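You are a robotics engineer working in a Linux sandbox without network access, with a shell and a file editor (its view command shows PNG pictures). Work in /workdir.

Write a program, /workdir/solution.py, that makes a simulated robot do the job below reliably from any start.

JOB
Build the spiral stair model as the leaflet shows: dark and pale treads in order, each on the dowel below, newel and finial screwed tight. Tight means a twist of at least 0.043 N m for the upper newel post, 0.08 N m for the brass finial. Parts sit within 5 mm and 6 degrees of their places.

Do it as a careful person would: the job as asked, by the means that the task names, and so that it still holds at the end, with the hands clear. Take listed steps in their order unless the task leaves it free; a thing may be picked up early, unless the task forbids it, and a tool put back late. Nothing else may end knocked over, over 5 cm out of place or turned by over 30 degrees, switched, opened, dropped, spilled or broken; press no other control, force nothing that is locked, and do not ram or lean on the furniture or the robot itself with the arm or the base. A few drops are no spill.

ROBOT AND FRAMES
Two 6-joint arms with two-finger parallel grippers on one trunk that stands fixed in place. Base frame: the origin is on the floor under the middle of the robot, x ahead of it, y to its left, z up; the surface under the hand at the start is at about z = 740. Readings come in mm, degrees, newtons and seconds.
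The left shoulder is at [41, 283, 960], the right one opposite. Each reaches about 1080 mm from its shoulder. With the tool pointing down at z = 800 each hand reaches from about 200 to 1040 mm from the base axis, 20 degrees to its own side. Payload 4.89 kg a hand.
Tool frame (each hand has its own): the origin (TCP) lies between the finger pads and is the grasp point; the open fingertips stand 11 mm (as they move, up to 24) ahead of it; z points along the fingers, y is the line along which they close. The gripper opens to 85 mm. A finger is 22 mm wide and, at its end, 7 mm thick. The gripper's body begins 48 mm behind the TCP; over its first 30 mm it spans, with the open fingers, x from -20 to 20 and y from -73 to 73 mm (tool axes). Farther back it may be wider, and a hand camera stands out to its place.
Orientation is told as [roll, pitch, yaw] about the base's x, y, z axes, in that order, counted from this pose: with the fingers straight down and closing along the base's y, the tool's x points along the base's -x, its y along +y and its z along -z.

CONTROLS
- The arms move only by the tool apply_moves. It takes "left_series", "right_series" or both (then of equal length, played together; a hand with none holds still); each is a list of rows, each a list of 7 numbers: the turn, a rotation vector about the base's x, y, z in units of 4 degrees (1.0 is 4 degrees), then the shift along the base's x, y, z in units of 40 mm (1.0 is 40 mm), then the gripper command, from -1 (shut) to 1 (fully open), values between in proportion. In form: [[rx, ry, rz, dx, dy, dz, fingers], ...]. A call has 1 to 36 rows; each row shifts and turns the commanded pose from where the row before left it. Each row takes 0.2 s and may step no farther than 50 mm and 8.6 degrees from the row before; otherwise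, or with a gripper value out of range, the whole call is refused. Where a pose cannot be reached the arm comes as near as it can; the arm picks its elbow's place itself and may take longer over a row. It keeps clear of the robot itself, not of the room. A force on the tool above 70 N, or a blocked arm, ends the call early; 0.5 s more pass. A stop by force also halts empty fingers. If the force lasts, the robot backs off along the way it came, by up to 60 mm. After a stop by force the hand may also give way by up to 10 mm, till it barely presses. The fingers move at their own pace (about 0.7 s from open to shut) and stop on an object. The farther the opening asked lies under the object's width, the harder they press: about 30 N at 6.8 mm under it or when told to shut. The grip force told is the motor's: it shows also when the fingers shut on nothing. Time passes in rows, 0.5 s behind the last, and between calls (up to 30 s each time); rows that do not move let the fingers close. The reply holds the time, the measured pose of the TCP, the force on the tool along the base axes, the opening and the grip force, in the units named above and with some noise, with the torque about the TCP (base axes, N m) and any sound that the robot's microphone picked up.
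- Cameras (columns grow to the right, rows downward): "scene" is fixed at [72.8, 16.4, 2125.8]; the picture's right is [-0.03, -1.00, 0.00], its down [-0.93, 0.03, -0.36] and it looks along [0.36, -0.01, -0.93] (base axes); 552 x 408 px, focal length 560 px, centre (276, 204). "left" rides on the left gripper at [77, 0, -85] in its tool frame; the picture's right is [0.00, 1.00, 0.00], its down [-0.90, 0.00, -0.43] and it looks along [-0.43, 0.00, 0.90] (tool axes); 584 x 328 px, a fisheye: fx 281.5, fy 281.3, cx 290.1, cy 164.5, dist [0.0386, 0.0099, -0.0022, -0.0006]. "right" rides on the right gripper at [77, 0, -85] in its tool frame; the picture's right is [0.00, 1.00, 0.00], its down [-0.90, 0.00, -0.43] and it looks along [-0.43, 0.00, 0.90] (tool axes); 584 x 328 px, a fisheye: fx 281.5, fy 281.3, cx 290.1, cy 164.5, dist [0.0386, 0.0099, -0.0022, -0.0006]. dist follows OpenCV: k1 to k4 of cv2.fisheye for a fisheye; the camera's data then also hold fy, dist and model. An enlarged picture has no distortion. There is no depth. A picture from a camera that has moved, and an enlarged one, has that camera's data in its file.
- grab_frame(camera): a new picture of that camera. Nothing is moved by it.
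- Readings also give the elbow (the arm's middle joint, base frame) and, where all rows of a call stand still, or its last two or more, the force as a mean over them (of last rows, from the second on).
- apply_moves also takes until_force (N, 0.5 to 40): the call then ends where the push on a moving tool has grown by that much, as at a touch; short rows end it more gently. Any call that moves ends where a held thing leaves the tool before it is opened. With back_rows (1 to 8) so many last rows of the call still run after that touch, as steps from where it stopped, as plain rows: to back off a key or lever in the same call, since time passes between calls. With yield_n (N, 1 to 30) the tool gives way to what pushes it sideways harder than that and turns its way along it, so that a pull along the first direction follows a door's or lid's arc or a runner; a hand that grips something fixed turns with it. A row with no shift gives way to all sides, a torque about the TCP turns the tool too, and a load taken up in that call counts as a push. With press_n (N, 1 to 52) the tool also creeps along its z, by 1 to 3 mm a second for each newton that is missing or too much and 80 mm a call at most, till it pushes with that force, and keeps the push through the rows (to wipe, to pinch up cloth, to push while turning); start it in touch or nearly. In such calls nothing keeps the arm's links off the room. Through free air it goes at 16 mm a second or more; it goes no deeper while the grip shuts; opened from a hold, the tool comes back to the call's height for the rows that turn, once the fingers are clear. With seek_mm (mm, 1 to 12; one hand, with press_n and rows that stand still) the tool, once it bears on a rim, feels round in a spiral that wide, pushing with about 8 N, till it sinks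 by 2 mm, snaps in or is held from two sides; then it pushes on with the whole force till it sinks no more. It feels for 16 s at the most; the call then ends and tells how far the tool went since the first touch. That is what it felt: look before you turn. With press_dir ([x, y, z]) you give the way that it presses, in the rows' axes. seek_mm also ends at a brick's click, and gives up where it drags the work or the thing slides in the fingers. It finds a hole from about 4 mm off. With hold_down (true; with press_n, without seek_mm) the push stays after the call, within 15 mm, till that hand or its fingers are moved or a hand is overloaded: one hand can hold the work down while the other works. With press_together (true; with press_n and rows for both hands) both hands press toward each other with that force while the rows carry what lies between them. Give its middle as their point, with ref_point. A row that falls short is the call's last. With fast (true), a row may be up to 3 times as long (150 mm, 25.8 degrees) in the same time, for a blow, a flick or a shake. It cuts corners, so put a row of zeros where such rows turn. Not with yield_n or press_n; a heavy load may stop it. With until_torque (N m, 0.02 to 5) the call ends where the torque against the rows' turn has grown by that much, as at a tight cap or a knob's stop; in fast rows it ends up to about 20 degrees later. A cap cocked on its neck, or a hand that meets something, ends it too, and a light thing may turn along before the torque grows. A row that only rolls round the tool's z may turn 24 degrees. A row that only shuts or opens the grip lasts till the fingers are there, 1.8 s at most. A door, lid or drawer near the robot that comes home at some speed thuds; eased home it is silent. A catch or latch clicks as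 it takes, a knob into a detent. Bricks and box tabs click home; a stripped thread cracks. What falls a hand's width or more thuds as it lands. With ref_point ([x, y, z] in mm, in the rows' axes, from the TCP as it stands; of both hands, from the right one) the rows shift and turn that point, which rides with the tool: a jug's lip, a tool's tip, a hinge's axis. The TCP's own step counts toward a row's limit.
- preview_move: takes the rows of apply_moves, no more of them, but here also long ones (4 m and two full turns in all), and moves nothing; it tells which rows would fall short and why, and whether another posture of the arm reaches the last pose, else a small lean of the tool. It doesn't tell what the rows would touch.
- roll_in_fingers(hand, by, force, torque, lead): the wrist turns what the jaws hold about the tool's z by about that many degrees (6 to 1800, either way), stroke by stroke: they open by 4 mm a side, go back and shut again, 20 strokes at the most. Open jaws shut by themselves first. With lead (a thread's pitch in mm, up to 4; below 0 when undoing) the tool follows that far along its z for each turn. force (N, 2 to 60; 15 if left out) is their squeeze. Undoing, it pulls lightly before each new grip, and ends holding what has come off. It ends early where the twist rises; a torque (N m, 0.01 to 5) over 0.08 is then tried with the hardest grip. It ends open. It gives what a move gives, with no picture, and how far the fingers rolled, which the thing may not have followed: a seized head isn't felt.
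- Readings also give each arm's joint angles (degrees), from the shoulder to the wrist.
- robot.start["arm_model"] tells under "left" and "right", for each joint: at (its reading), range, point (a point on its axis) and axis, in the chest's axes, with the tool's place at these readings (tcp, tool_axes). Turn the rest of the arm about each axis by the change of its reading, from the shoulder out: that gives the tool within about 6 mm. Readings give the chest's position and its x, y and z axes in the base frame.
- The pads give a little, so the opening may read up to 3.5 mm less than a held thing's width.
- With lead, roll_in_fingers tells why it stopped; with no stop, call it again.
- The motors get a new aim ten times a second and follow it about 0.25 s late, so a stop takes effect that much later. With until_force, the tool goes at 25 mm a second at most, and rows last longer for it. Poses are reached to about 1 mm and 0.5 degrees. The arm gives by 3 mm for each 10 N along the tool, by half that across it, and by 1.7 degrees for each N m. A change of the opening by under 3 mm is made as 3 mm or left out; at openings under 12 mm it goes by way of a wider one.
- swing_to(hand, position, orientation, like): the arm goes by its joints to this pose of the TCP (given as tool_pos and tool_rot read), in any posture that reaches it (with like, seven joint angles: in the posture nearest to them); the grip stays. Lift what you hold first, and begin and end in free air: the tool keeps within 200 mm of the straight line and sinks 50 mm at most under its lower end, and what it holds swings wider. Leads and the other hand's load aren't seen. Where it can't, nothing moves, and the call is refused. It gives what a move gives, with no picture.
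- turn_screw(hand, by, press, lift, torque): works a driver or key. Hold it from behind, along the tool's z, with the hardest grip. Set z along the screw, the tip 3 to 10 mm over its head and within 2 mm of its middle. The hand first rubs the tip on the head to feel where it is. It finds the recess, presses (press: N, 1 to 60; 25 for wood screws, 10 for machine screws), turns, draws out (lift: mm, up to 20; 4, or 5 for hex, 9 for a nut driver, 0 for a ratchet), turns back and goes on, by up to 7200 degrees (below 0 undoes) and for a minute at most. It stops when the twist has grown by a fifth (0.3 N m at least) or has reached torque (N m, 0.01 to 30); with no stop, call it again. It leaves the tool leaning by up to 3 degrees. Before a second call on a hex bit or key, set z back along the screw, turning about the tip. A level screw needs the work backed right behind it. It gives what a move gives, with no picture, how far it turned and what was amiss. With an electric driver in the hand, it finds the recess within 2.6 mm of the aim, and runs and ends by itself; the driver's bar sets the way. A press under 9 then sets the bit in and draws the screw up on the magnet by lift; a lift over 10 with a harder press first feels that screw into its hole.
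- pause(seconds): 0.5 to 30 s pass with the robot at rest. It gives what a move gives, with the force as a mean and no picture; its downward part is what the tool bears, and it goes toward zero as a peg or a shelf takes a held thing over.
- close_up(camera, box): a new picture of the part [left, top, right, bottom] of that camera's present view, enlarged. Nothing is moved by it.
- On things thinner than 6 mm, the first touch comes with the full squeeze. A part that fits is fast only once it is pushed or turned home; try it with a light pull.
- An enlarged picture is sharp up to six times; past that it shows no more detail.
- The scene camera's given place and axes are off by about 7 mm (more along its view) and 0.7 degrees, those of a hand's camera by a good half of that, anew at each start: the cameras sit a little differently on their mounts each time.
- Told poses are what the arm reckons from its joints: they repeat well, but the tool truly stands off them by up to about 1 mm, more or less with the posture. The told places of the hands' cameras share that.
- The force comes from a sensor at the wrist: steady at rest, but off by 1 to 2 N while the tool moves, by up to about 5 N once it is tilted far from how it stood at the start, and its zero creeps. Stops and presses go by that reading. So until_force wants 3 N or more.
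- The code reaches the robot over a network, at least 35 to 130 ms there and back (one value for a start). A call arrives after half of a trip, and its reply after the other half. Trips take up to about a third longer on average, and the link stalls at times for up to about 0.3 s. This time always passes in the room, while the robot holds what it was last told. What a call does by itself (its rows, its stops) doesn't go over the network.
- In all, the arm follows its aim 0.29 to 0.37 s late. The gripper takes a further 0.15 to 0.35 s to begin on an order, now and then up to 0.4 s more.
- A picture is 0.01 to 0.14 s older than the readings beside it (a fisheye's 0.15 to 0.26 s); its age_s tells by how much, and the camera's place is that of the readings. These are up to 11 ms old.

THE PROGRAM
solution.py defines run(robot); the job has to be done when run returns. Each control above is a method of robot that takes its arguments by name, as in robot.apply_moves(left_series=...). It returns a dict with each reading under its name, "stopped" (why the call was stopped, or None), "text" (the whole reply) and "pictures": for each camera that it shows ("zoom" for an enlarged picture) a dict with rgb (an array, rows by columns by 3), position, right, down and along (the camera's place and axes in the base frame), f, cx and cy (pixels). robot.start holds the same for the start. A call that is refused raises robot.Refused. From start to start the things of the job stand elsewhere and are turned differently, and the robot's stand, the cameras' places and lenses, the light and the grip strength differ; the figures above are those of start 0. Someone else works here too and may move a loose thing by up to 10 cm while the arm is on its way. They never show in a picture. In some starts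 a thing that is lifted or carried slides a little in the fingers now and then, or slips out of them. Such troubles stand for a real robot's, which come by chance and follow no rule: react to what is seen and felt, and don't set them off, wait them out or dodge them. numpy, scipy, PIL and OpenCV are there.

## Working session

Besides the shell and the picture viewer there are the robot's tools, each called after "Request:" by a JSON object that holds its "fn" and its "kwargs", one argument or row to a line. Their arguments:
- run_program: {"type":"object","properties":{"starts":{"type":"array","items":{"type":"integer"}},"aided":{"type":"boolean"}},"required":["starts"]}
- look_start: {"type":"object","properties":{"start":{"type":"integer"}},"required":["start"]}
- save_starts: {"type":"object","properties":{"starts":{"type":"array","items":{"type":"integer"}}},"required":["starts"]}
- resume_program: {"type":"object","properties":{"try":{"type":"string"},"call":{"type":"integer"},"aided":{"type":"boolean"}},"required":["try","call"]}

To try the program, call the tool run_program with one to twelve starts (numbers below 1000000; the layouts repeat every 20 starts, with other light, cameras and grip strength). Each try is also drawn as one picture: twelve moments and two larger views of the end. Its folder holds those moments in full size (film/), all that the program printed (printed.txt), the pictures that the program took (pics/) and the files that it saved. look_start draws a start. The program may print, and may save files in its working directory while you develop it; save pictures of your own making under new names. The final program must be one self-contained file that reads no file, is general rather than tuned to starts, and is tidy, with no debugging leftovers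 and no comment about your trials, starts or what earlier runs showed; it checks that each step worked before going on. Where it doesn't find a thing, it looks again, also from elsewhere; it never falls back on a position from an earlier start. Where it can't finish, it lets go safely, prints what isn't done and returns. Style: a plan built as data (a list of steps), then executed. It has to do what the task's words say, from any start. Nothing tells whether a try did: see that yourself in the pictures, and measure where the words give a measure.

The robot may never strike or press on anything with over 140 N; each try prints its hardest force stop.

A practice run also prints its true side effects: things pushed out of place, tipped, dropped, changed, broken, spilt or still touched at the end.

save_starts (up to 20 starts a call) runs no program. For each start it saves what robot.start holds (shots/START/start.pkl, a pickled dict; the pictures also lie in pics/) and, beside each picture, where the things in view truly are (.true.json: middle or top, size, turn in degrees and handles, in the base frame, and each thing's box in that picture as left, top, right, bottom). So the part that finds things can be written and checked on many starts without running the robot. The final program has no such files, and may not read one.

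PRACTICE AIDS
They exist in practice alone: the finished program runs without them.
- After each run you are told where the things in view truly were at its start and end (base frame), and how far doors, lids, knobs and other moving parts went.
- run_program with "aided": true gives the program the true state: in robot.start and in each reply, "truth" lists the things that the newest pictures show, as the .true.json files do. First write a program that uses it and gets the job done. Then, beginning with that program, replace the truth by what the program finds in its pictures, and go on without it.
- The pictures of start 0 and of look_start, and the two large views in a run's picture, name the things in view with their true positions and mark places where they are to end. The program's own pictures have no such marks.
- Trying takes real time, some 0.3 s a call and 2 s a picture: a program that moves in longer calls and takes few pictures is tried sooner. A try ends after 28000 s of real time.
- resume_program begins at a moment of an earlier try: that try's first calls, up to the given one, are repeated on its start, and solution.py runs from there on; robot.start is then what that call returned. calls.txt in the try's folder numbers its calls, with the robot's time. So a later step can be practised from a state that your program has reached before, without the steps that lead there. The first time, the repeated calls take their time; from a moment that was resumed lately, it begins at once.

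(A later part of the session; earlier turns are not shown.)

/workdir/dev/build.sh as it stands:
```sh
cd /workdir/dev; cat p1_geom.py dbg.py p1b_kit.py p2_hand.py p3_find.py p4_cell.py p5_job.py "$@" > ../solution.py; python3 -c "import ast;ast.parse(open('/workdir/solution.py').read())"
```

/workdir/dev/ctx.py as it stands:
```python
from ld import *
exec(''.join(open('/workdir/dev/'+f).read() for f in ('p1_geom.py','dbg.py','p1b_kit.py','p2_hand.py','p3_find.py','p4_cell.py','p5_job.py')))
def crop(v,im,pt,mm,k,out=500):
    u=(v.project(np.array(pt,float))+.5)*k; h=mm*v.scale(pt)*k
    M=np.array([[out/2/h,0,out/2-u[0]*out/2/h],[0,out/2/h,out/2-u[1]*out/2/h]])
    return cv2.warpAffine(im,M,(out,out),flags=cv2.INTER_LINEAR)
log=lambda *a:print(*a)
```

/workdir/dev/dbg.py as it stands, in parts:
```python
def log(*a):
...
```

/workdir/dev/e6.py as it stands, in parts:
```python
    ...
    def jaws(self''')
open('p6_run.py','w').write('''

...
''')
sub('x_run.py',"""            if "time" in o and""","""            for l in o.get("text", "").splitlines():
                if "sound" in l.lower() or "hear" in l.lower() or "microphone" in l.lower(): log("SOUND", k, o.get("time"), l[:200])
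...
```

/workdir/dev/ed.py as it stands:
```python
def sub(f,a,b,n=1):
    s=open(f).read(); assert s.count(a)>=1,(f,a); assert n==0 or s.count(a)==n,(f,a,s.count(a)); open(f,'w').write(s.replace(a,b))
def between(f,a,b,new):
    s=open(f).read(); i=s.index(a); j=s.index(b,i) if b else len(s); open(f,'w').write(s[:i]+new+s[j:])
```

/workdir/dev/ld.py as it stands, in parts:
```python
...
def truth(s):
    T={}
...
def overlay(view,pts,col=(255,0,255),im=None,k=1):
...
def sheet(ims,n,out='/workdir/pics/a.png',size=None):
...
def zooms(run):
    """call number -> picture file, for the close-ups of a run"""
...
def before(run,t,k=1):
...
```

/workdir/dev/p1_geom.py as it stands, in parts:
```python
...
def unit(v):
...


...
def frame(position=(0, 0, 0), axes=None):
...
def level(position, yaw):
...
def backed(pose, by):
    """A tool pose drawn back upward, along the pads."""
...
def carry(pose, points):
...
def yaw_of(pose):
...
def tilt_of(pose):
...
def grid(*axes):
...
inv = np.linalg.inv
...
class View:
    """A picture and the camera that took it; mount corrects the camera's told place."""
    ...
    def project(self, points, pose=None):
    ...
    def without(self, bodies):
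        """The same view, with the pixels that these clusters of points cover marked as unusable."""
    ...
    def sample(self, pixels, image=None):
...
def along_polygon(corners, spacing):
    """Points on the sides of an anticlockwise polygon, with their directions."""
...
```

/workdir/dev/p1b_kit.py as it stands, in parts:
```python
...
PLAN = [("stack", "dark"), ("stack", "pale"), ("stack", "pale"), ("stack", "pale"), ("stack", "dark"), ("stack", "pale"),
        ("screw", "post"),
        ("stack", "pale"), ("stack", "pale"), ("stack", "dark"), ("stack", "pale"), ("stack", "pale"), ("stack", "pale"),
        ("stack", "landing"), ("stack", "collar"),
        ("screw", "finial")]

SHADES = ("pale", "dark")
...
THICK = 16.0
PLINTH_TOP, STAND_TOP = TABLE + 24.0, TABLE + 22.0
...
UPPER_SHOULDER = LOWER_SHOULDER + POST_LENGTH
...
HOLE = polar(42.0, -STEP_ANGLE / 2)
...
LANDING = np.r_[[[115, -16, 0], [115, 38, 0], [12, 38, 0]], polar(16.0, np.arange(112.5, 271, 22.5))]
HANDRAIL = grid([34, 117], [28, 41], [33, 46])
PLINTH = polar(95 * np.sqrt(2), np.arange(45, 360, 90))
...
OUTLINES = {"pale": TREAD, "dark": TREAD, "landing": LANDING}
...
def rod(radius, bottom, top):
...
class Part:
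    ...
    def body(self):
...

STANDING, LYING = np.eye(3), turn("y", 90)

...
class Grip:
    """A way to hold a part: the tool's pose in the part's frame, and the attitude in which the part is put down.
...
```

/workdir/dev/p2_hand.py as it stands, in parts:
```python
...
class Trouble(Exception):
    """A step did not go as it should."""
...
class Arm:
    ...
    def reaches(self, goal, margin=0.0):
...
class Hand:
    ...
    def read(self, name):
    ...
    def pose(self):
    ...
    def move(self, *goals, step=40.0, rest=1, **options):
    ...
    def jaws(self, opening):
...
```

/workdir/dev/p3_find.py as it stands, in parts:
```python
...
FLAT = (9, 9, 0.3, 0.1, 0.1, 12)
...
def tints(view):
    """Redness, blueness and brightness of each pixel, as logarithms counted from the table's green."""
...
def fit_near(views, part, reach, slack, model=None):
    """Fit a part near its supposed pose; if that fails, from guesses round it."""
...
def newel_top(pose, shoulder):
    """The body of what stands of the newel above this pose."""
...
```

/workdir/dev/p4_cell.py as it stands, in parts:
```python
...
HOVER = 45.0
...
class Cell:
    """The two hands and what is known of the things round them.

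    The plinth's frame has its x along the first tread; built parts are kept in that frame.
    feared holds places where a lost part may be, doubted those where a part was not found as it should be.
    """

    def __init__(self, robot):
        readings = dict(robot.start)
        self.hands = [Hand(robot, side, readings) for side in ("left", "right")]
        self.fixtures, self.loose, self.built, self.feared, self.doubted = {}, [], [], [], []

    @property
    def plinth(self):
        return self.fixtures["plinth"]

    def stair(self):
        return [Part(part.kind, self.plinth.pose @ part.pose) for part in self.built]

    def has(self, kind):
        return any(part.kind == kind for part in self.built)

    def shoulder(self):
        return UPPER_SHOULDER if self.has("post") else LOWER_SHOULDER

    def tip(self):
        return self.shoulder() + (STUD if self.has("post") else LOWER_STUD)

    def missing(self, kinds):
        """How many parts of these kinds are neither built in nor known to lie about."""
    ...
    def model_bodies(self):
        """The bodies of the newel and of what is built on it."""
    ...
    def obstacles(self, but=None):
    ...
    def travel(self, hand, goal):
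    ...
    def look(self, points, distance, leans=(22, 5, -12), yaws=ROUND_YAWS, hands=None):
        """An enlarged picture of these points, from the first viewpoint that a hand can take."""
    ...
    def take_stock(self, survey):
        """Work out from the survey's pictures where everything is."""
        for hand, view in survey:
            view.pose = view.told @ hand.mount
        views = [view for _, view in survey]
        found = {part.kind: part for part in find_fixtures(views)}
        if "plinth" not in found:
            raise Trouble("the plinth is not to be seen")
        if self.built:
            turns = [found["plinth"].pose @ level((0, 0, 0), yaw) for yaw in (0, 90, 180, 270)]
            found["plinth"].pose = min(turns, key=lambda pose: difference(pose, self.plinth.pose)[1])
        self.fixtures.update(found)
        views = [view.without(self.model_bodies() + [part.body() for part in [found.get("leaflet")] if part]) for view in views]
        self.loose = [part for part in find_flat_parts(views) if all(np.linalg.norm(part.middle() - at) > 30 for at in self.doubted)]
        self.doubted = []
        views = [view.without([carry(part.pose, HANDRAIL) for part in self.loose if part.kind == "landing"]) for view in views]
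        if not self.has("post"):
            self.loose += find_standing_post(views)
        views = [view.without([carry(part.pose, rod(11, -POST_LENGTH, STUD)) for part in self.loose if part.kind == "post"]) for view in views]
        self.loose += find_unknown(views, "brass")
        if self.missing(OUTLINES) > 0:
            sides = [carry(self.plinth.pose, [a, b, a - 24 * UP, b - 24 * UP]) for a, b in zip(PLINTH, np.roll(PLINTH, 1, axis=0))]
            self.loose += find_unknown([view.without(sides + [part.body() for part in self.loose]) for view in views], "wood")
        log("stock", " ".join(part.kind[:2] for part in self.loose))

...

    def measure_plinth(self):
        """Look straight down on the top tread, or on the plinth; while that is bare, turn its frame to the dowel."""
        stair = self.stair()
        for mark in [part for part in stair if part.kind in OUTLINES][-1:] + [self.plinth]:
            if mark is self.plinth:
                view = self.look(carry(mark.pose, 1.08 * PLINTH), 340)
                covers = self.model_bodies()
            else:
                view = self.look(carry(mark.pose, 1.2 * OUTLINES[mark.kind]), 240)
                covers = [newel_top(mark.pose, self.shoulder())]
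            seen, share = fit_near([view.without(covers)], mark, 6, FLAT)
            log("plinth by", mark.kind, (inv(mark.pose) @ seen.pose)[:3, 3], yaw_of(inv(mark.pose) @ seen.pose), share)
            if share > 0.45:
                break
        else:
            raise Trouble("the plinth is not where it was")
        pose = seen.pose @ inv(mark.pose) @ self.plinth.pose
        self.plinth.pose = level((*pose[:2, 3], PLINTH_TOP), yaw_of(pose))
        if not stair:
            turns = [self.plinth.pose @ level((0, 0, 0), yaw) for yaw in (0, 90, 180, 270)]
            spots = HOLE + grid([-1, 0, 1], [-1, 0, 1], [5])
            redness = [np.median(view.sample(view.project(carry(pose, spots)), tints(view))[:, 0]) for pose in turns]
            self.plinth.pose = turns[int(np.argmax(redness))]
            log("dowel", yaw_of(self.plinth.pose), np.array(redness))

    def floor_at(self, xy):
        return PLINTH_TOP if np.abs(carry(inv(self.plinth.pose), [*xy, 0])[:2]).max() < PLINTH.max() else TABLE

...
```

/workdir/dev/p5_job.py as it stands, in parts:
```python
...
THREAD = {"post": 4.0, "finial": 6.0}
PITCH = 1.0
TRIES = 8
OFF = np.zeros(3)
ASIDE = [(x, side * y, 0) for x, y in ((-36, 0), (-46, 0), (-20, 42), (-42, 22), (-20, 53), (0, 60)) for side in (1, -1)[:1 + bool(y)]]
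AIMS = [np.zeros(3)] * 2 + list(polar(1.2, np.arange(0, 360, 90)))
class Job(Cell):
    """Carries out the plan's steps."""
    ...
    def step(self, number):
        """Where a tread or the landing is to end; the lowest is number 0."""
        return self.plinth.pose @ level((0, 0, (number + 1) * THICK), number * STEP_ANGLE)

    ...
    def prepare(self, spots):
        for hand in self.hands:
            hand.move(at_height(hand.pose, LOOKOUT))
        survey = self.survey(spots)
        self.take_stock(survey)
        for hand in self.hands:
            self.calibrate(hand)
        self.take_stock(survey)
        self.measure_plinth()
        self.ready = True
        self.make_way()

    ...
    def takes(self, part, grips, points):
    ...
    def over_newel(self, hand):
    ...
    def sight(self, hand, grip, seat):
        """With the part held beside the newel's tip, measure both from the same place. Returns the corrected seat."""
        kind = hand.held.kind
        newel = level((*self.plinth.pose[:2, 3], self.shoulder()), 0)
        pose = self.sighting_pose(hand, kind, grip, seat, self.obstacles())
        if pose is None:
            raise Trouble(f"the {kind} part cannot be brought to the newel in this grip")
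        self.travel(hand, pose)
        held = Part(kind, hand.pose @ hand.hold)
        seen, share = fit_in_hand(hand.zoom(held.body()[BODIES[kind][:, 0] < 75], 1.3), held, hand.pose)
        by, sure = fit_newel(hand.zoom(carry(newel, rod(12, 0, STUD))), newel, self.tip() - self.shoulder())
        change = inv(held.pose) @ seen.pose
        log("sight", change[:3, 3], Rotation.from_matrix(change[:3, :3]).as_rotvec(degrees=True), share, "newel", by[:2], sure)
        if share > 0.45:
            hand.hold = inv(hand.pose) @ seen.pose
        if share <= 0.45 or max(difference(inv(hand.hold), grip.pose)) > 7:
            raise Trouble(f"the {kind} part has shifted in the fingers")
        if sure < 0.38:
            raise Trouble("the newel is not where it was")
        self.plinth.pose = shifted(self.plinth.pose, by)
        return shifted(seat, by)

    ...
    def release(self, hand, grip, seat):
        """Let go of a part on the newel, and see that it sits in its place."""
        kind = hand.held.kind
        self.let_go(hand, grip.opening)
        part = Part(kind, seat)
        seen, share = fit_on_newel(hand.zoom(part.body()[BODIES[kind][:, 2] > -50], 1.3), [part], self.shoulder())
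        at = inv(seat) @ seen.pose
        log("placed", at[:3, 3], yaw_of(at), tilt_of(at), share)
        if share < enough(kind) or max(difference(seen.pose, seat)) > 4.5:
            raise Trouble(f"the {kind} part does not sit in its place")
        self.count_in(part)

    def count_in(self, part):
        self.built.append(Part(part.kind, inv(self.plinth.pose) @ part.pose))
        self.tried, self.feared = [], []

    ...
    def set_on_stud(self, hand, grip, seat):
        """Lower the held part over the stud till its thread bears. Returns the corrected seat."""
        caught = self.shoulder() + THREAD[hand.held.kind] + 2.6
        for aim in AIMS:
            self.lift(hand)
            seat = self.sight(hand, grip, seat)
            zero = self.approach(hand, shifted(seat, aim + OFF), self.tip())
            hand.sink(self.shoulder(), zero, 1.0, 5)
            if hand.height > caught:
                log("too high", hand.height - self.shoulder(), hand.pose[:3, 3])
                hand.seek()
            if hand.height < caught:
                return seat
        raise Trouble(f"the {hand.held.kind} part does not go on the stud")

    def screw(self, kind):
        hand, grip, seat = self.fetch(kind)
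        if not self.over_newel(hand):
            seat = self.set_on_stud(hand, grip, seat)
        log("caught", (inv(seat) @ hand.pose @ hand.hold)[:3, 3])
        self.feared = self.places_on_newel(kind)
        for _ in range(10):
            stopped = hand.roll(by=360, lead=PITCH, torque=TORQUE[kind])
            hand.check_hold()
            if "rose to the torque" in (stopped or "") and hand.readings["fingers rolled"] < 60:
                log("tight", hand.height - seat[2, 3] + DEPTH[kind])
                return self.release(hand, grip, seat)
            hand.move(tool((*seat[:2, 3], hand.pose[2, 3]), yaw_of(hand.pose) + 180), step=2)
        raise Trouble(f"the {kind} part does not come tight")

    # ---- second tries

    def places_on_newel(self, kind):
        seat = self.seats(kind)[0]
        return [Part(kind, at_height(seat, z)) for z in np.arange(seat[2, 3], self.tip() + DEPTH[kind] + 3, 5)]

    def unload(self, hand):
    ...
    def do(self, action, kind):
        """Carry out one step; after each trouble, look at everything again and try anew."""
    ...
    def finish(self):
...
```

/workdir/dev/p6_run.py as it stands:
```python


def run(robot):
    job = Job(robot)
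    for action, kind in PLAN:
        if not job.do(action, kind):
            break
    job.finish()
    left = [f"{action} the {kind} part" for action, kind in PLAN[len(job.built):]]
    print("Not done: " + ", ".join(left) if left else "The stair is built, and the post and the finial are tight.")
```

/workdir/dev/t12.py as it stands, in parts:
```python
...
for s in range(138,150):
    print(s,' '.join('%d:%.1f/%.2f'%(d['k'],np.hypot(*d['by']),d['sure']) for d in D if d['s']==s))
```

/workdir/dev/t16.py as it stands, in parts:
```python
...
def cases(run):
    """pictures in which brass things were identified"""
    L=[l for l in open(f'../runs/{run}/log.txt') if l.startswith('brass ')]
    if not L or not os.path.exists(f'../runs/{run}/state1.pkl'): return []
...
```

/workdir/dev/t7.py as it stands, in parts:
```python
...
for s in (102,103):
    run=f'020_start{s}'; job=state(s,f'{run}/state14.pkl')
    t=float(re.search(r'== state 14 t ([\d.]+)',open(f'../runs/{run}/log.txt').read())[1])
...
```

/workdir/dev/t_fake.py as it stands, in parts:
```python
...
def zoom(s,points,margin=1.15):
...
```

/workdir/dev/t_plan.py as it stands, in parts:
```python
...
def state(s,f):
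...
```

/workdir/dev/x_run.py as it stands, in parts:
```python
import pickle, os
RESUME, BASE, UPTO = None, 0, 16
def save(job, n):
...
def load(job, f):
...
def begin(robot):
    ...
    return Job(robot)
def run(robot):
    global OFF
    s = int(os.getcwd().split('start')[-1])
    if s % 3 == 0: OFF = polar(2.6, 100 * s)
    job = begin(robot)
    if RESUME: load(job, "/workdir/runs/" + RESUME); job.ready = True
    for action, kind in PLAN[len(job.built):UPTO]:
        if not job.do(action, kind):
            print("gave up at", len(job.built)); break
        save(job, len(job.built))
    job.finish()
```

```bash
cd /workdir/runs; for r in 023*; do echo -n "$r: "; grep -E "^roll|^tight" $r/log.txt | awk '{if($1=="tight") printf "| "; else printf "%d%s ", $5, ($6=="None"?"":($7=="twist"?"t":"?"))}'; echo; done; grep -h "^roll" 02*/log.txt | sed 's/.*\] [0-9.-]* //' | sort | uniq -c; grep -h -B6 -A6 "plinth is not where" 023*/log.txt | cut -c1-160;  grep -h -B3 -A6 "shifted in the f" 023*/log.txt | cut -c1-160
```

```text
023_start138: 360 360 360 360 1t | 360 360 360 360 360 313t 1t | 
023_start139: 360 360 360 360 1t | 360 360 360 360 360 312t 1t | 
023_start140: 360 360 360 360 131t 169t 182t 28t | 360 360 360 360 360 310t 1t | 
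023_start141: 360 360 360 325t 21t | 360 360 360 360 360 317t 8t | 
023_start142: 360 360 360 320t 169t 1t | 360 360 360 360 360 314t 7t | 
023_start143: 360 360 360 360 1t | 360 360 360 360 360 319t 1t | 
023_start144: 360 360 360 311t 8t | 360 360 360 360 360 311t 6t | 
023_start145: 360 360 360 360 1t | 360 360 360 360 360 312t 1t | 
023_start146: 360 360 360 326t 1t | 360 360 360 360 360 318t 6t | 
023_start147: 360 360 360 360 1t | 360 360 360 360 360 321t 1t | 
023_start148: 360 360 360 325t 11t | 360 360 360 360 360 316t 6t | 
023_start149: 360 360 360 360 1t | 360 360 360 360 360 307t 1t | 
    172 None
      1 the grip shut on nothing
      9 the jaws are shut, and hold nothing
     71 the twist at the wrist rose to the torque asked for
stock pa pa da pa pa pa pa pa pa da da pa la po br br
mount left [-2.02 -3.4 6.2 -0.36 0.16 0.12] 6 0.15
mount right [-1.23 -1.25 -8.5 -0.40 0.18 0.00] 6 0.12
standing post 770.00 -148.00 0.84
stock pa pa pa pa pa pa pa da da pa pa da la po br br
plinth by plinth [-10.9 2.89 -1.52] -0.10 0.32
!! TROUBLE the plinth is not where it was t 114.50
standing post 770.00 -148.00 0.83
stock pa pa pa pa pa pa pa pa da da pa da la po br br
mount left [-1.93 -3.8 6.6 -0.47 0.09 0.16] 6 0.09
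mount right [-1.34 -1.22 -8.2 -0.35 0.22 0.04] 6 0.11
standing post 770.00 -148.00 0.83
stock pa pa pa pa pa pa pa pa da da pa da la po br br
seat 50.94
missed -75.06
sight [5.7 -2.15 0.41] [0.75 44.0 1.80] 0.28 newel [-0.08 0.40] 0.48
!! TROUBLE the pale part has shifted in the fingers t 946.00
stopped right d): the held thing left the tool; the commanded pose is now the measured [930.5 -37.6 808.2] [1.80 -1.00 -0.20]
stock pa pa pa pa da pa la br br
plinth by pale [-0.15 1.14 -1.78] 4.03 0.82
brass collar [710.4 -144.4 751.9] [0.00 -0.00 1.00] 1.00
brass finial [794.0 -85.5 751.2] [0.42 0.91 0.01] 0.99
inspect pale [0.58 -0.13 -0.42] 0.09 1.00
--
inspect pale [1.57 1.21 0.18] 0.22 1.00
grip left (-9, 0, 0) 32.00
sight [-5.0 -2.92 3.3] [-1.61 -29.9 6.2] 0.40 newel [2.20 1.36] 0.66
!! TROUBLE the pale part has shifted in the fingers t 463.20
stopped left ): the held thing left the tool; the commanded pose is now the measured  [853.0 -31.7 812.1] [-0.40 0.10 -0.20]
flat pale [691.3 397.5] 0.25
flat pale [697.8 331.4] 0.23
standing post 770.00 -150.00 0.83
stock pa pa pa pa pa pa da la po br br
plinth by dark [0.87 -0.53 -0.19] 0.44 0.64
```

```bash
cd /workdir/runs; grep -l "plinth is not where" 023*/log.txt; r=$(dirname $(grep -l "plinth is not where" 023*/log.txt)); grep "plinth by" $r/log.txt; cd ../dev; cat > t18.py <<E
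from t_plan import *
run='$r'
job=state(int(run[-3:]),run+'/state1.pkl'); print(job.plinth.pose[:3,3],yaw_of(job.plinth.pose))
print([ (t['centre'],t['yaw']) for t in truth(int(run[-3:])) if 'plinth' in t['name']])
Z=zooms(run); ims=[]
f=before(run,114.5); print(f)
for m in job.hands:
    v=View(load(f),m.mount); ims.append(overlay(v,carry(job.plinth.pose,along_polygon(PLINTH,5)[0])))
sheet(ims,2,size=600)
E
python3 t18.py; grep -h "plinth by" ../runs/02[123]*/log.txt | awk '{print $3, $NF}' | sort | awk '{a[$1]=a[$1]" "$2} END{for(k in a) print k, a[k]}'
```

```text
023_start141/log.txt
plinth by plinth [-10.9 2.89 -1.52] -0.10 0.32
plinth by plinth [-1.30 1.50 -1.69] -0.01 0.66
[535.6717792   -1.60735721 764.        ] 172.80678687862138
[([609.0, -2.0, 810.0], -97.0)]
/workdir/runs/023_start141/pics/064_zoom.png
dark  0.64 0.70 0.72 0.74 0.75 0.77 0.87
landing  0.53 0.57 0.63 0.66 0.67 0.68 0.80
plinth  0.32 0.61 0.63 0.64 0.64 0.65 0.66 0.66 0.66 0.66 0.67 0.67 0.68 0.68 0.68 0.68 0.68 0.68 0.69 0.70 0.70 0.70 0.71 0.71 0.71 0.72 0.72 0.72 0.72 0.72 0.72 0.72 0.72 0.72 0.74 0.74 0.74 0.74 0.74 0.74 0.74 0.75 0.75 0.75 0.75 0.76 0.76 0.76 0.76 0.76 0.76 0.77 0.77 0.78 0.78 0.78 0.78 0.78 0.78 0.79 0.79 0.79 0.80 0.80 0.81 0.81 0.81 0.83 0.84 0.84 0.84 0.85 0.85 0.86 0.86 0.86 0.88 0.91
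pale  0.82 0.86 0.88 0.88 0.92 0.92 0.92 0.93 0.93 0.93 0.94 0.95 0.97 0.97 0.97 0.97 0.97 0.98 0.98 0.99 1.00 1.00 1.00
```

View /workdir/pics/a.png

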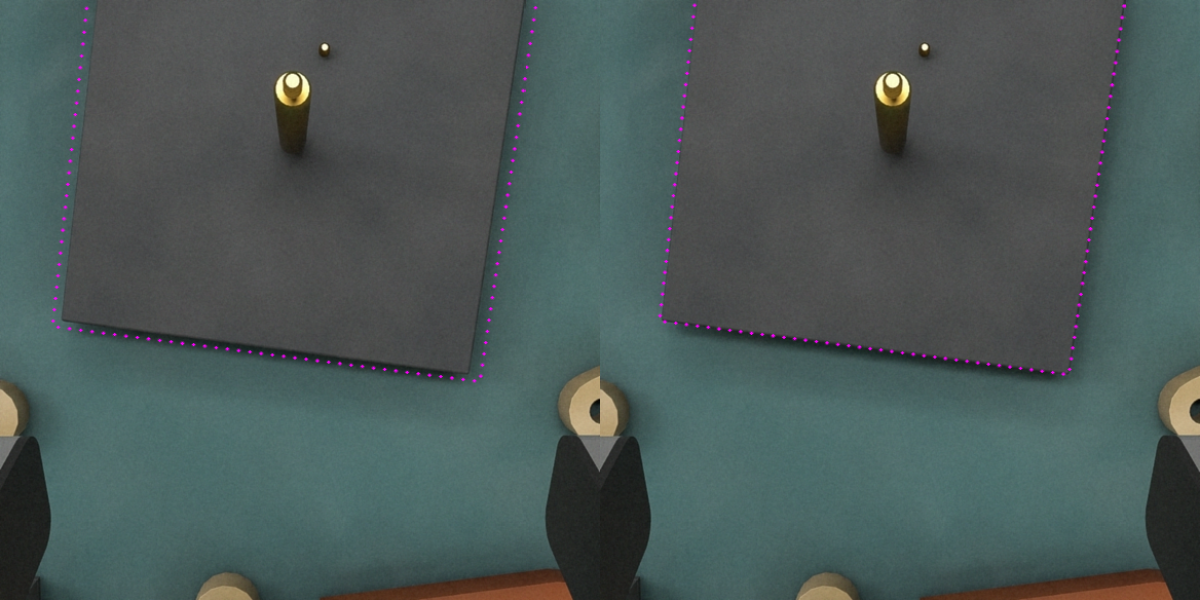

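```bash
cd /workdir/dev; mkdir -p bak3; cp p*.py x_run.py bak3/; python3 - <<'E'
from ed import *
sub('p1b_kit.py','''        ("screw", "post"),
''','''        ("screw", "post"), ("align", "stair"),
''')
sub('p1b_kit.py','''        ("screw", "finial")]''','''        ("screw", "finial"), ("align", "stair")]''')
open('p1b_kit.py','a').write('''

def straddling_grips(kind):
    """Places for the open fingers astride the far end of a step."""
    at, width = ((75, 0, 5 - THICK), 41.0) if kind in SHADES else ((95, 11, 5 - THICK), 54.0)
    return [Grip(at, width, yaw, lean) for lean in (0, 15, -15, 30, -30) for yaw in (0, 180)]
''')
sub('p4_cell.py','''    The plinth's frame has its x along the first tread; built parts are kept in that frame.
''','''    The plinth's frame has its x along the first tread. The play of the dowels lets the top step turn from its place
    by twist; built parts are kept in the plinth's frame turned by that much.
''')
sub('p4_cell.py','''self.doubted = {}, [], [], [], []
''','''self.doubted = {}, [], [], [], []
        self.twist = 0.0
''')
sub('p4_cell.py','''    def stair(self):
        return [Part(part.kind, self.plinth.pose @ part.pose) for part in self.built]
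''','''    @property
    def footing(self):
        return self.plinth.pose @ level((0, 0, 0), self.twist)

    def stair(self):
        return [Part(part.kind, self.footing @ part.pose) for part in self.built]

    def top_step(self):
        return [part for part in self.stair() if part.kind in OUTLINES][-1]
''')
between('p4_cell.py','    def measure_plinth','    def floor_at','''    def measure_plinth(self):
        """Look straight down on the plinth; while that is bare, turn its frame to the dowel. False if it is not there."""
        view = self.look(carry(self.plinth.pose, 1.08 * PLINTH), 340)
        seen, share = fit_near([view.without(self.model_bodies())], self.plinth, 6, FLAT)
        log("plinth by plinth", (inv(self.plinth.pose) @ seen.pose)[:3, 3], yaw_of(inv(self.plinth.pose) @ seen.pose), share)
        if share < 0.45:
            return False
        turns = [level((*seen.pose[:2, 3], PLINTH_TOP), yaw_of(seen.pose) + yaw) for yaw in ((0,) if self.built else (0, 90, 180, 270))]
        dowel = HOLE + grid([-1, 0, 1], [-1, 0, 1], [5])
        self.plinth.pose = max(turns, key=lambda pose: np.median(view.sample(view.project(carry(pose, dowel)), tints(view))[:, 0]))
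        return True

    def measure_twist(self):
        """Look straight down on the top step, which also tells where the newel is. False if it is not there."""
        top = self.top_step()
        view = self.look(carry(top.pose, 1.25 * OUTLINES[top.kind]), 240)
        view = view.without([newel_top(top.pose, self.shoulder())] + [part.body() for part in self.stair() if part.kind in ("collar", "finial")])
        guesses = [Part(top.kind, top.pose @ level((0, 0, 0), yaw)) for yaw in (0, 5, -5)]
        seen, share = max((fit_near([view], guess, 6, FLAT) for guess in guesses), key=lambda fit: fit[1])
        log("plinth by", top.kind, (inv(top.pose) @ seen.pose)[:3, 3], yaw_of(inv(top.pose) @ seen.pose), share, "twist was", self.twist)
        if share < 0.45:
            return False
        self.plinth.pose = level((*seen.pose[:2, 3], PLINTH_TOP), yaw_of(self.plinth.pose))
        self.twist += yaw_of(inv(top.pose) @ seen.pose)
        return True

''')
sub('p5_job.py','return self.plinth.pose @ level((0, 0, (number + 1)','return self.footing @ level((0, 0, (number + 1)')
sub('p5_job.py','inv(self.plinth.pose) @ part.pose))','inv(self.footing) @ part.pose))')
sub('p5_job.py','''        self.measure_plinth()
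        self.ready = True''','''        if not self.measure_plinth():
            raise Trouble("the plinth is not where it was")
        self.ready = True''')
sub('p5_job.py','''        self.measure_plinth()
        if self.feared:''','''        if not (self.built and self.measure_twist() or self.measure_plinth()):
            raise Trouble("the plinth is not where it was")
        if self.feared:''')
sub('p5_job.py','sure < 0.38','sure < 0.42')
sub('p5_job.py','''        if not self.over_newel(hand):
            seat = self.set_on_stud(hand, grip, seat)
''','''        due = 0
        if not self.over_newel(hand):
            seat, due = self.set_on_stud(hand, grip, seat), 360 * (THREAD[kind] / PITCH - 1)
''')
sub('p5_job.py','''            if "rose to the torque" in (stopped or "") and hand.readings["fingers rolled"] < 60:''','''            due -= hand.readings["fingers rolled"]
            if "rose to the torque" in (stopped or "") and hand.readings["fingers rolled"] < 60 and due < 0:''')
sub('p5_job.py','''    # ---- second tries
''','''    def swing(self):
        """Turn the top step to its place between open fingers: first a little past it, which draws the lower ones along."""
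        top, side = self.top_step(), np.sign(self.twist)
        angles = np.array([self.twist, -self.twist / 3 - side * STRADDLE_PLAY, side * STRADDLE_PLAY, 0]) - self.twist
        for hand, grip in self.takes(top, straddling_grips(top.kind), self.obstacles()):
            start, *poses = [top.pose @ level((0, 0, 0), angle) @ grip.pose for angle in angles]
            if all(hand.arm.reaches(pose, 2.0) for pose in poses):
                hand.jaws(grip.opening)
                self.travel(hand, backed(start, HOVER))
                stopped = hand.move(start, step=4, until_force=6) or hand.move(*poses, step=2, rest=2, until_force=8)
                hand.move(backed(hand.pose, HOVER), step=8)
                log("swing", hand.side, grip.name, angles, stopped)
                self.twist = self.twist if stopped else 0.0
                return
        raise Trouble("the top step is out of reach")

    def align(self, _):
        """Bring the steps back into line where screwing has made them creep round."""
        self.measure_plinth()
        for limit in (1.5, 1.5, 3.0):
            if not self.measure_twist():
                raise Trouble("the top step is not where it was")
            if abs(self.twist) < limit:
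                return
            self.swing()
        raise Trouble("the steps do not come into line")

    # ---- second tries
''')
sub('p5_job.py','TRIES = 8\n','TRIES = 8\nSTRADDLE_PLAY = 3.2\n')
open('p6_run.py','w').write('''

def run(robot):
    job, left = Job(robot), list(PLAN)
    while left and job.do(*left[0]):
        left.pop(0)
    job.finish()
    print("Not done: " + ", ".join(f"{action} ({kind})" for action, kind in left) if left else "The stair is built and screwed tight.")
''')
between('x_run.py','def run(robot):',None,'''def run(robot):
    job = begin(robot)
    first = 0
    if RESUME:
        load(job, "/workdir/runs/" + RESUME); job.ready = True
        first = len(job.built) + (len(job.built) > 7)
    for action, kind in PLAN[first:UPTO]:
        if not job.do(action, kind):
            print("gave up at", len(job.built)); break
        if action != "align": save(job, len(job.built))
    job.finish()
''')
sub('x_run.py','RESUME, BASE, UPTO = None, 0, 16','RESUME, BASE, UPTO = "023_start139/state16.pkl", 578, 18')
sub('p5_job.py','OFF = np.zeros(3)\n','')
sub('p5_job.py','aim + OFF','aim')
E
sh build.sh x_run.py; tail -5 ../runs/023_start139/calls.txt | cut -c1-150; grep -n "^57[6-9]" ../runs/023_start139/calls.txt | cut -c1-150
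```

```text
579 1457.9 s close_up
580 1459.2 s apply_moves
581 1460.5 s apply_moves
582 1461.4 s apply_moves
583 1465.8 s apply_moves
576:576 1454.6 s roll_in_fingers
577:577 1455.9 s apply_moves
578:578 1457.8 s apply_moves
579:579 1457.9 s close_up
```

Request:
{"fn": "resume_program", "kwargs": {
  "try": "023_start139",
  "call": 578
}}

```text
start 139: the program ran to its end; ended at 1501 s after 17 calls; force stops 0; side effects: none; picture: runs/024_start139/film.png
truly, at the start (base frame, mm): stair model plinth middle [673.0, -39.0, 810.0], turned -171.0 degrees; dark stair tread middle [632.0, 283.0, 751.0], turned 88.0 degrees; pale stair tread middle [455.0, -6.0, 751.0], turned -67.0 degrees; pale stair tread middle [901.0, -136.0, 751.0], turned 43.0 degrees; pale stair tread middle [745.0, 196.0, 751.0], turned -46.0 degrees; dark stair tread middle [508.0, -425.0, 751.0], turned 62.0 degrees; pale stair tread middle [563.0, 232.0, 751.0], turned -88.0 degrees; pale stair tread middle [852.0, -314.0, 751.0], turned -7.0 degrees; pale stair tread middle [633.0, 144.0, 751.0], turned -90.0 degrees; dark stair tread middle [541.0, -258.0, 751.0], turned 73.0 degrees; pale stair tread middle [711.0, -222.0, 751.0], turned -100.0 degrees; pale stair tread middle [479.0, 403.0, 751.0], turned -148.0 degrees; pale stair tread middle [720.0, -398.0, 751.0], turned 140.0 degrees; stair landing middle [710.0, 338.0, 769.0], turned 98.0 degrees; brass collar middle [481.0, -166.0, 746.0], turned 62.0 degrees; upper newel post middle [770.0, -200.0, 807.0], turned -90.0 degrees
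truly, at the end (base frame, mm): stair model plinth middle [673.0, -39.0, 810.0], turned -171.0 degrees; dark stair tread middle [636.0, -50.0, 839.0], turned -164.0 degrees; pale stair tread middle [641.0, -19.0, 807.0], turned 148.0 degrees; pale stair tread middle [643.0, -63.0, 855.0], turned -141.0 degrees; pale stair tread middle [635.0, -34.0, 823.0], turned 172.0 degrees; dark stair tread middle [686.0, -75.0, 902.0], turned -70.0 degrees; pale stair tread middle [656.0, -73.0, 870.0], turned -117.0 degrees; pale stair tread middle [671.0, -77.0, 886.0], turned -94.0 degrees; pale stair tread middle [652.0, -7.0, 791.0], turned 123.0 degrees; dark stair tread middle [667.0, -2.0, 775.0], turned 98.0 degrees; pale stair tread middle [711.0, -38.0, 950.0], turned 2.0 degrees; pale stair tread middle [708.0, -53.0, 934.0], turned -22.0 degrees; pale stair tread middle [700.0, -67.0, 918.0], turned -46.0 degrees; stair landing middle [713.0, -7.0, 983.0], turned 26.0 degrees; brass collar middle [673.0, -39.0, 978.0], turned -17.0 degrees; brass finial middle [673.0, -39.0, 1004.0], turned -178.0 degrees
```

```bash
cd /workdir/runs/024_start139; cat log.txt printed.txt; cat calls.txt | tail -20; cd ../../dev; python3 - <<'E'
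from t_plan import *
ims=[load(f)['rgb'] for f in sorted(glob.glob('../runs/024_start139/pics/*zoom.png'))[-4:]]
sheet(ims,4,size=450)
E
```

```text
plinth by plinth [0.01 -0.54 -0.45] -0.04 0.77
plinth by landing [-1.08 -1.01 -1.49] 7.63 0.68 twist was 0.00
swing left (95, 0, 0) [0.00 -13.4 -4.4 -7.6] None
plinth by landing [0.93 0.42 -1.10] -0.64 0.63 twist was 0.00
576 1454.6 s roll_in_fingers
577 1455.9 s apply_moves
578 1457.8 s apply_moves
579 1457.9 s grab_frame
580 1458.0 s grab_frame
581 1461.1 s apply_moves
582 1461.2 s close_up
583 1465.5 s apply_moves
584 1470.3 s apply_moves
585 1470.4 s close_up
586 1472.8 s apply_moves
587 1476.5 s apply_moves
588 1480.0 s apply_moves
589 1486.3 s apply_moves
590 1488.6 s apply_moves
591 1492.5 s apply_moves
592 1492.6 s close_up
593 1494.9 s apply_moves
594 1499.7 s apply_moves
595 1501.0 s apply_moves
```

View /workdir/pics/a.png

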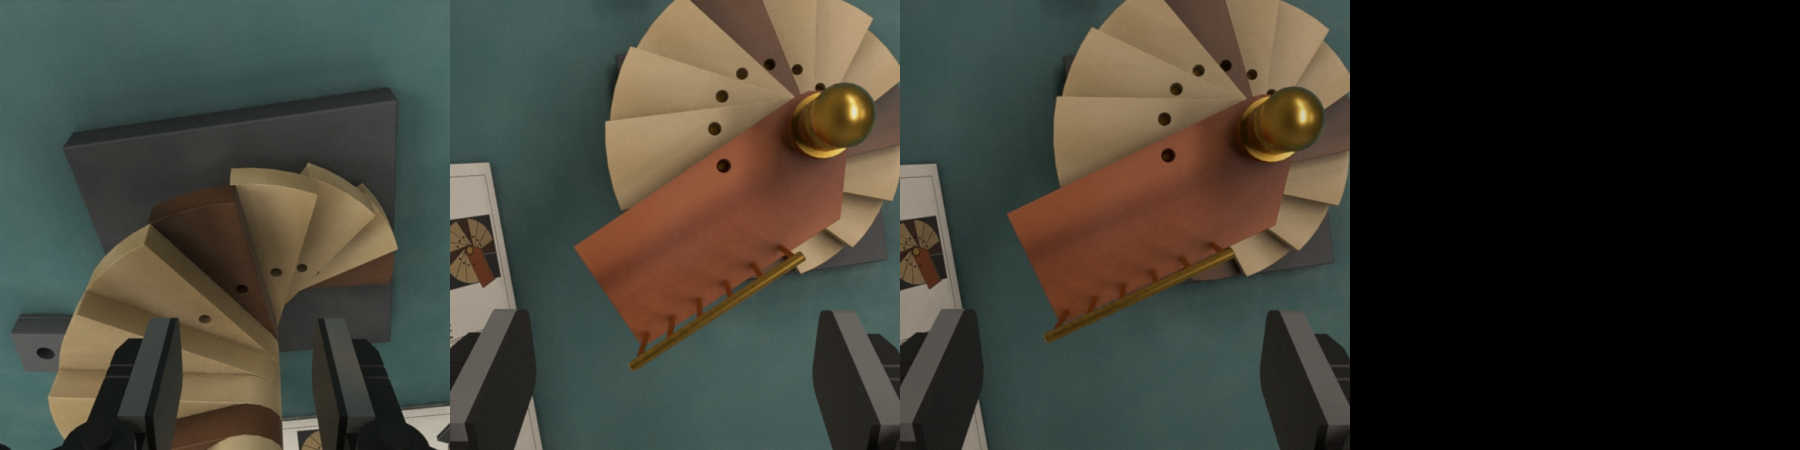

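```bash
cd /workdir/dev; cat > t19.py <<'E'
from t_plan import *
import os,re
for run in sorted(os.listdir('../runs')):
    if run[:3] not in ('023','024') : continue
    if 'plinth by landing' not in open(f'../runs/{run}/log.txt').read(): continue
    job=state(int(run[-3:]),('023'+run[3:])+'/state14.pkl'); job.twist=0
    top=job.top_step(); mid=carry(top.pose,1.2*LANDING); mid=(mid.max(0)+mid.min(0))/2
    for f in sorted(glob.glob(f'../runs/{run}/pics/*zoom.png')):
        c=json.load(open(f.replace('.png','.json'))); d=mid-c['position']
        if 235<np.linalg.norm(d)<250 and unit(d)@unit(c['along'])>0.97:
            out=[]
            for h in job.hands:
                v=View(load(f),h.mount).without([newel_top(top.pose,UPPER_SHOULDER)]+([carry(top.pose,rod(13,0,50))] if run[:3]=='024' else []))
                for mask in (0,1):
                    best=(None,0)
                    for y in (0,5,-5):
                        g=Part('landing',top.pose@level((0,0,0),y))
                        r=fit_near([v.without([carry(g.pose,HANDRAIL)]*mask)],g,6,FLAT)
                        if r[1]>best[1]: best=r
                    out.append('%.1f/%.2f'%(yaw_of(inv(top.pose)@best[0].pose),best[1]) if best[0] else '-')
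            print(run,f[-12:],out)
E
python3 t19.py
```

```text
023_start138 014_zoom.png ['-0.3/0.54', '-0.3/0.65', '-0.2/0.58', '-0.2/0.72']
023_start138 849_zoom.png ['-0.2/0.53', '-0.2/0.66', '-0.1/0.68', '-0.0/0.86']
023_start138 898_zoom.png ['-0.2/0.60', '-0.2/0.64', '-0.0/0.66', '-0.0/0.86']
023_start138 947_zoom.png ['-0.2/0.59', '-0.2/0.62', '-0.0/0.68', '-0.0/0.87']
023_start140 762_zoom.png ['-0.7/0.54', '-0.7/0.68', '-0.6/0.50', '-0.6/0.61']
023_start144 011_zoom.png ['-0.2/0.62', '-0.2/0.63', '-0.8/0.58', '-0.8/0.68']
023_start146 695_zoom.png ['-0.2/0.80', '-0.2/0.89', '-0.2/0.51', '-0.2/0.66']
024_start139 644_zoom.png ['7.6/0.68', '7.6/0.79', '7.5/0.67', '7.5/0.68']
024_start139 652_zoom.png ['-0.7/0.64', '-0.7/0.81', '-0.8/0.53', '-0.8/0.68']
```

```bash
cd /workdir/dev; python3 - <<'E'
from ed import *
between('p4_cell.py','''        view = view.without([newel_top(top.pose''','''        log("plinth by", top.kind''','''        view = view.without([newel_top(top.pose, self.shoulder())] + [part.body() for part in self.stair() if part.kind in ("collar", "finial")])
        guesses = [Part(top.kind, top.pose @ level((0, 0, 0), yaw)) for yaw in (0, 5, -5)]
        seen, share = max((fit_near([view.without(handrails([guess]))], guess, 6, FLAT) for guess in guesses), key=lambda fit: fit[1])
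''')
sub('p4_cell.py','view.without([carry(part.pose, HANDRAIL) for part in self.loose if part.kind == "landing"])','view.without(handrails(self.loose))')
sub('p1b_kit.py','''STANDING, LYING =''','''def handrails(parts):
    return [carry(part.pose, HANDRAIL) for part in parts if part.kind == "landing"]


STANDING, LYING =''')
sub('p5_job.py','''        change = inv(held.pose) @ seen.pose
        log("sight", change[:3, 3], Rotation.from_matrix(change[:3, :3])''','''        log("sight", (inv(held.pose) @ seen.pose)[:3, 3], Rotation.from_matrix((inv(held.pose) @ seen.pose)[:3, :3])''')
sub('p5_job.py','''        at = inv(seat) @ seen.pose
        log("placed", at[:3, 3], yaw_of(at), tilt_of(at), share)''','''        log("placed", (inv(seat) @ seen.pose)[:3, 3], yaw_of(inv(seat) @ seen.pose), tilt_of(inv(seat) @ seen.pose), share)''')
sub('x_run.py','"023_start139/state16.pkl", 578, 18','"023_start140/state7.pkl", 270, 10')
E
sh build.sh x_run.py
```

```text
(no output)
```

Request:
{"fn": "resume_program", "kwargs": {
  "try": "023_start140",
  "call": 270
}}

```text
start 140: the program ran to its end; ended at 960 s after 75 calls; force stops 0; side effects: none; picture: runs/025_start140/film.png
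truly, at the start (base frame, mm): stair model plinth middle [652.0, 4.0, 810.0], turned -88.0 degrees; dark stair tread middle [584.0, 314.0, 751.0], turned 118.0 degrees; pale stair tread middle [476.0, -60.0, 751.0], turned 68.0 degrees; pale stair tread middle [702.0, -232.0, 751.0], turned 172.0 degrees; pale stair tread middle [427.0, 89.0, 751.0], turned 103.0 degrees; dark stair tread middle [607.0, -360.0, 751.0], turned -90.0 degrees; pale stair tread middle [699.0, 358.0, 751.0], turned 130.0 degrees; pale stair tread middle [726.0, -328.0, 751.0], turned 38.0 degrees; pale stair tread middle [918.0, -62.0, 751.0], turned -115.0 degrees; dark stair tread middle [597.0, -227.0, 751.0], turned -101.0 degrees; pale stair tread middle [880.0, -247.0, 751.0], turned 132.0 degrees; pale stair tread middle [558.0, 168.0, 751.0], turned 21.0 degrees; pale stair tread middle [426.0, -213.0, 751.0], turned -42.0 degrees; stair landing middle [815.0, 114.0, 769.0], turned -91.0 degrees; brass collar middle [710.0, -143.0, 746.0], turned -166.0 degrees; upper newel post middle [820.0, -150.0, 807.0], turned -90.0 degrees
truly, at the end (base frame, mm): stair model plinth middle [652.0, 4.0, 810.0], turned -88.0 degrees; dark stair tread middle [658.0, -34.0, 839.0], turned -81.0 degrees; pale stair tread middle [618.0, -13.0, 791.0], turned -154.0 degrees; pale stair tread middle [642.0, -33.0, 823.0], turned -106.0 degrees; pale stair tread middle [672.0, -29.0, 854.0], turned -58.0 degrees; dark stair tread middle [607.0, -360.0, 751.0], turned -90.0 degrees; pale stair tread middle [699.0, 358.0, 751.0], turned 130.0 degrees; pale stair tread middle [726.0, -328.0, 751.0], turned 38.0 degrees; pale stair tread middle [684.0, -18.0, 870.0], turned -34.0 degrees;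 dark stair tread middle [614.0, 2.0, 775.0], turned -178.0 degrees; pale stair tread middle [880.0, -247.0, 751.0], turned 132.0 degrees; pale stair tread middle [628.0, -26.0, 807.0], turned -130.0 degrees; pale stair tread middle [689.0, -4.0, 887.0], turned -11.0 degrees; stair landing middle [815.0, 114.0, 769.0], turned -91.0 degrees; brass collar middle [710.0, -143.0, 746.0], turned -166.0 degrees; upper newel post middle [652.0, 4.0, 934.0], turned -90.0 degrees
```

```bash
cd /workdir/runs/025_start140; cut -c1-170 log.txt; cat printed.txt
```

```text
plinth by plinth [0.18 0.90 -0.12] 0.04 0.75
plinth by pale [-0.63 1.90 -1.07] 2.58 0.86 twist was 0.00
swing right (75, 180, 0) [0.00 -6.6 0.62 -2.58] None
plinth by pale [-0.05 -1.22 -0.94] -0.10 0.89 twist was 0.00
inspect pale [0.20 -0.46 -0.20] 0.06 0.99
grip right (-9, 0, 48) 32.80
sight [2.12 -1.13 0.06] [-0.02 0.32 -0.94] 0.81 newel [0.76 0.04] 0.80
on [0.76 -0.19]
stopped right ): the force on the tool changed by as much as was asked; the commanded  [657.7 -0.10 887.8] [1.20 0.80 0.20]
seat 0.65
placed [0.13 -0.26 -0.43] 0.16 0.27 0.85
== state 8 t 897.60 call 313
inspect pale [-0.00 -0.22 -0.16] 0.04 1.00
grip right (-9, 0, 32) 32.50
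sight [-0.56 -1.26 -0.15] [-0.01 -0.40 0.68] 0.79 newel [-0.56 0.04] 0.82
on [0.48 0.17]
   sink 2.32 [-1.03 -0.95 5.8]
seat -0.78
placed [0.65 0.21 -1.08] -0.39 0.38 0.94
== state 9 t 950.30 call 340
```

```bash
cd /workdir/dev; python3 - <<'E'
from ed import *
sub('x_run.py','"023_start140/state7.pkl", 270, 10','None, 0, 18')
E
sh build.sh x_run.py; cat fk.sh; timeout 500 python3 t_fake.py 4 3 2>&1 | tail -8
```

```text
export OMP_NUM_THREADS=1 OPENBLAS_NUM_THREADS=1; (python3 t_fake.py $1 0 1 2 3 4 5 6 7 8 9 > /tmp/a.txt 2>&1 &  python3 t_fake.py $1 10 11 12 13 14 15 16 17 18 19 > /tmp/b.txt 2>&1; wait); cat /tmp/a.txt /tmp/b.txt
3 | r32 r30m(-20,42) l32 r32 l32 l15 r0 [the post part does not come tight] r48 r32 r44m(-20,53) l32 l32 l32 l12 r0 r-30> r0 [the finial part does not come tight] 19
```

```bash
cd /workdir/dev; cat t_fake.py
```

```text
from t_plan import *
import ctx, os
G=ctx.__dict__; G['log']=lambda *a:None
OUT=[]
def play(s,poses,**o):
    for p in poses[::3]+poses[-1:]:
        if not s.arm.reaches(p,-1.2): OUT.append('UNREACH'); break
    p=poses[-1]; r=s.readings
    r[s.side+'_tool_pos']=p[:3,3]; r[s.side+'_tool_rot']=Rotation.from_matrix(p[:3,:3]@DOWN).as_euler('xyz',degrees=True)
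    r[s.side+'_mean force']=np.zeros(3); r['stopped']=None; r['time']=r.get('time',0)+0.2*len(poses)+.6
    r[s.side+'_finger_gap']=s.opening if s.opening>0 else s.want
Hand.play=play
def zoom(s,points,margin=1.15):
    v=copy(s.lens); v.pose=s.pose@s.camera
    return v.without(carry(s.pose,gripper_corners(np.maximum(gripper_boxes(s.gap)[:4],[-99,-99,-62]))))
Hand.zoom=zoom
def roll(s,**o): s.readings['fingers rolled']=0; return 'rose to the torque'
Hand.roll=roll
Cell.inspect=lambda s,h,p:None
G['fit_near']=lambda v,p,*a:(p,1.0)
LAST={}
def fih(v,p,h): LAST['held']=p; return p,1.0
G['fit_in_hand']=fih
def fn(v,pose):
    h=LAST['held']; b=h.body()
    sh=v.without([b]).shows(carry(pose,rod(6,0,STUD))).mean()
    if sh<0.95: OUT.append('HIDDEN%.1f'%sh)
    return np.zeros(3),1.0
G["fit_newel"]=lambda v,p,s:fn(v,p)
G['fit_on_newel']=lambda v,g,s:(g[0],1.0)
pick0=Cell.pick
sp0=Job.sighting_pose
def sp(s,h,k,g,seat,pts):
    r=sp0(s,h,k,g,seat,pts)
    if h.held and r is not None:
        o=(turn("z",-yaw_of(r))@(r-seat@g.pose)[:3,3]).round()
        if abs(o[1])>1: OUT[-1]+="(%d,%d)"%tuple(o[:2])
    return r
Job.sighting_pose=sp
def pick(s,h,p,g):
    h.want=g.width; OUT.append(h.side[0]+str(g.name[2])+('m' if g.name[1]==180 and p.kind in SHADES and g.name[0]==0 else '')); pick0(s,h,p,g)
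Cell.pick=pick
put0=Cell.put_down
def put(s,h,p): OUT[-1]+='>'; put0(s,h,p)
Cell.put_down=put
def setup(s,seed):
    rng=np.random.default_rng(seed*100+s); job=scene(s); job.ready=True
    f=f'../runs/020_start{100+s}/state1.pkl'
    if os.path.exists(f):
        d=pickle.load(open(f,'rb'))
        if 'leaflet' in d['fixtures']: job.fixtures['leaflet']=Part('leaflet',d['fixtures']['leaflet'])
    def free(p,m=8):
        pts=job.obstacles(p)[:,:2]; b=p.body()[::3,:2]
        return min(np.linalg.norm(pts-q,axis=1).min() for q in b)>m and (p.kind=='plinth' or job.floor_at(p.middle()[:2])==TABLE)
    while 1:
        p=resting('finial',rng.uniform([430,-420],[900,-50]),rng.uniform(0,360),LYING)
        if free(p,25): job.loose.append(p); break
    if seed:
        for p in [job.plinth]+[job.loose[i] for i in rng.permutation(len(job.loose))[:4]]:
            old=p.pose
            for _ in range(30):
                if p.kind=='post': break
                p.pose=shifted(old,polar(rng.uniform(30,100),rng.uniform(0,360)))@level((0,0,0),rng.uniform(-20,20)*(p.kind!='finial'))
                if free(p): break
                p.pose=old
    for h in job.hands: h.move(at_height(h.pose,LOOKOUT))
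    return job
if __name__=='__main__':
  seed=int(sys.argv[1])
  for s in map(int,sys.argv[2:]):
    job=setup(s,seed); OUT.clear(); t0=time.time(); job.make_way(); OUT.append("|")
    for action,kind in PLAN:
        try: getattr(job,action)(kind)
        except Trouble as t:
            OUT.append(f'[{t}]')
            for h in job.hands: h.held=None; h.opening=85; h.move(at_height(h.pose,LOOKOUT))
            job.feared=[]; job.count_in(Part(kind,job.seats(kind)[0]))
        if len(job.built) in (3,9,15):
            try: job.measure_plinth()
            except Trouble as t: OUT.append(f'[mp {t}]')
    job.finish()
    print(s,' '.join(OUT),round(time.time()-t0),flush=True)
```

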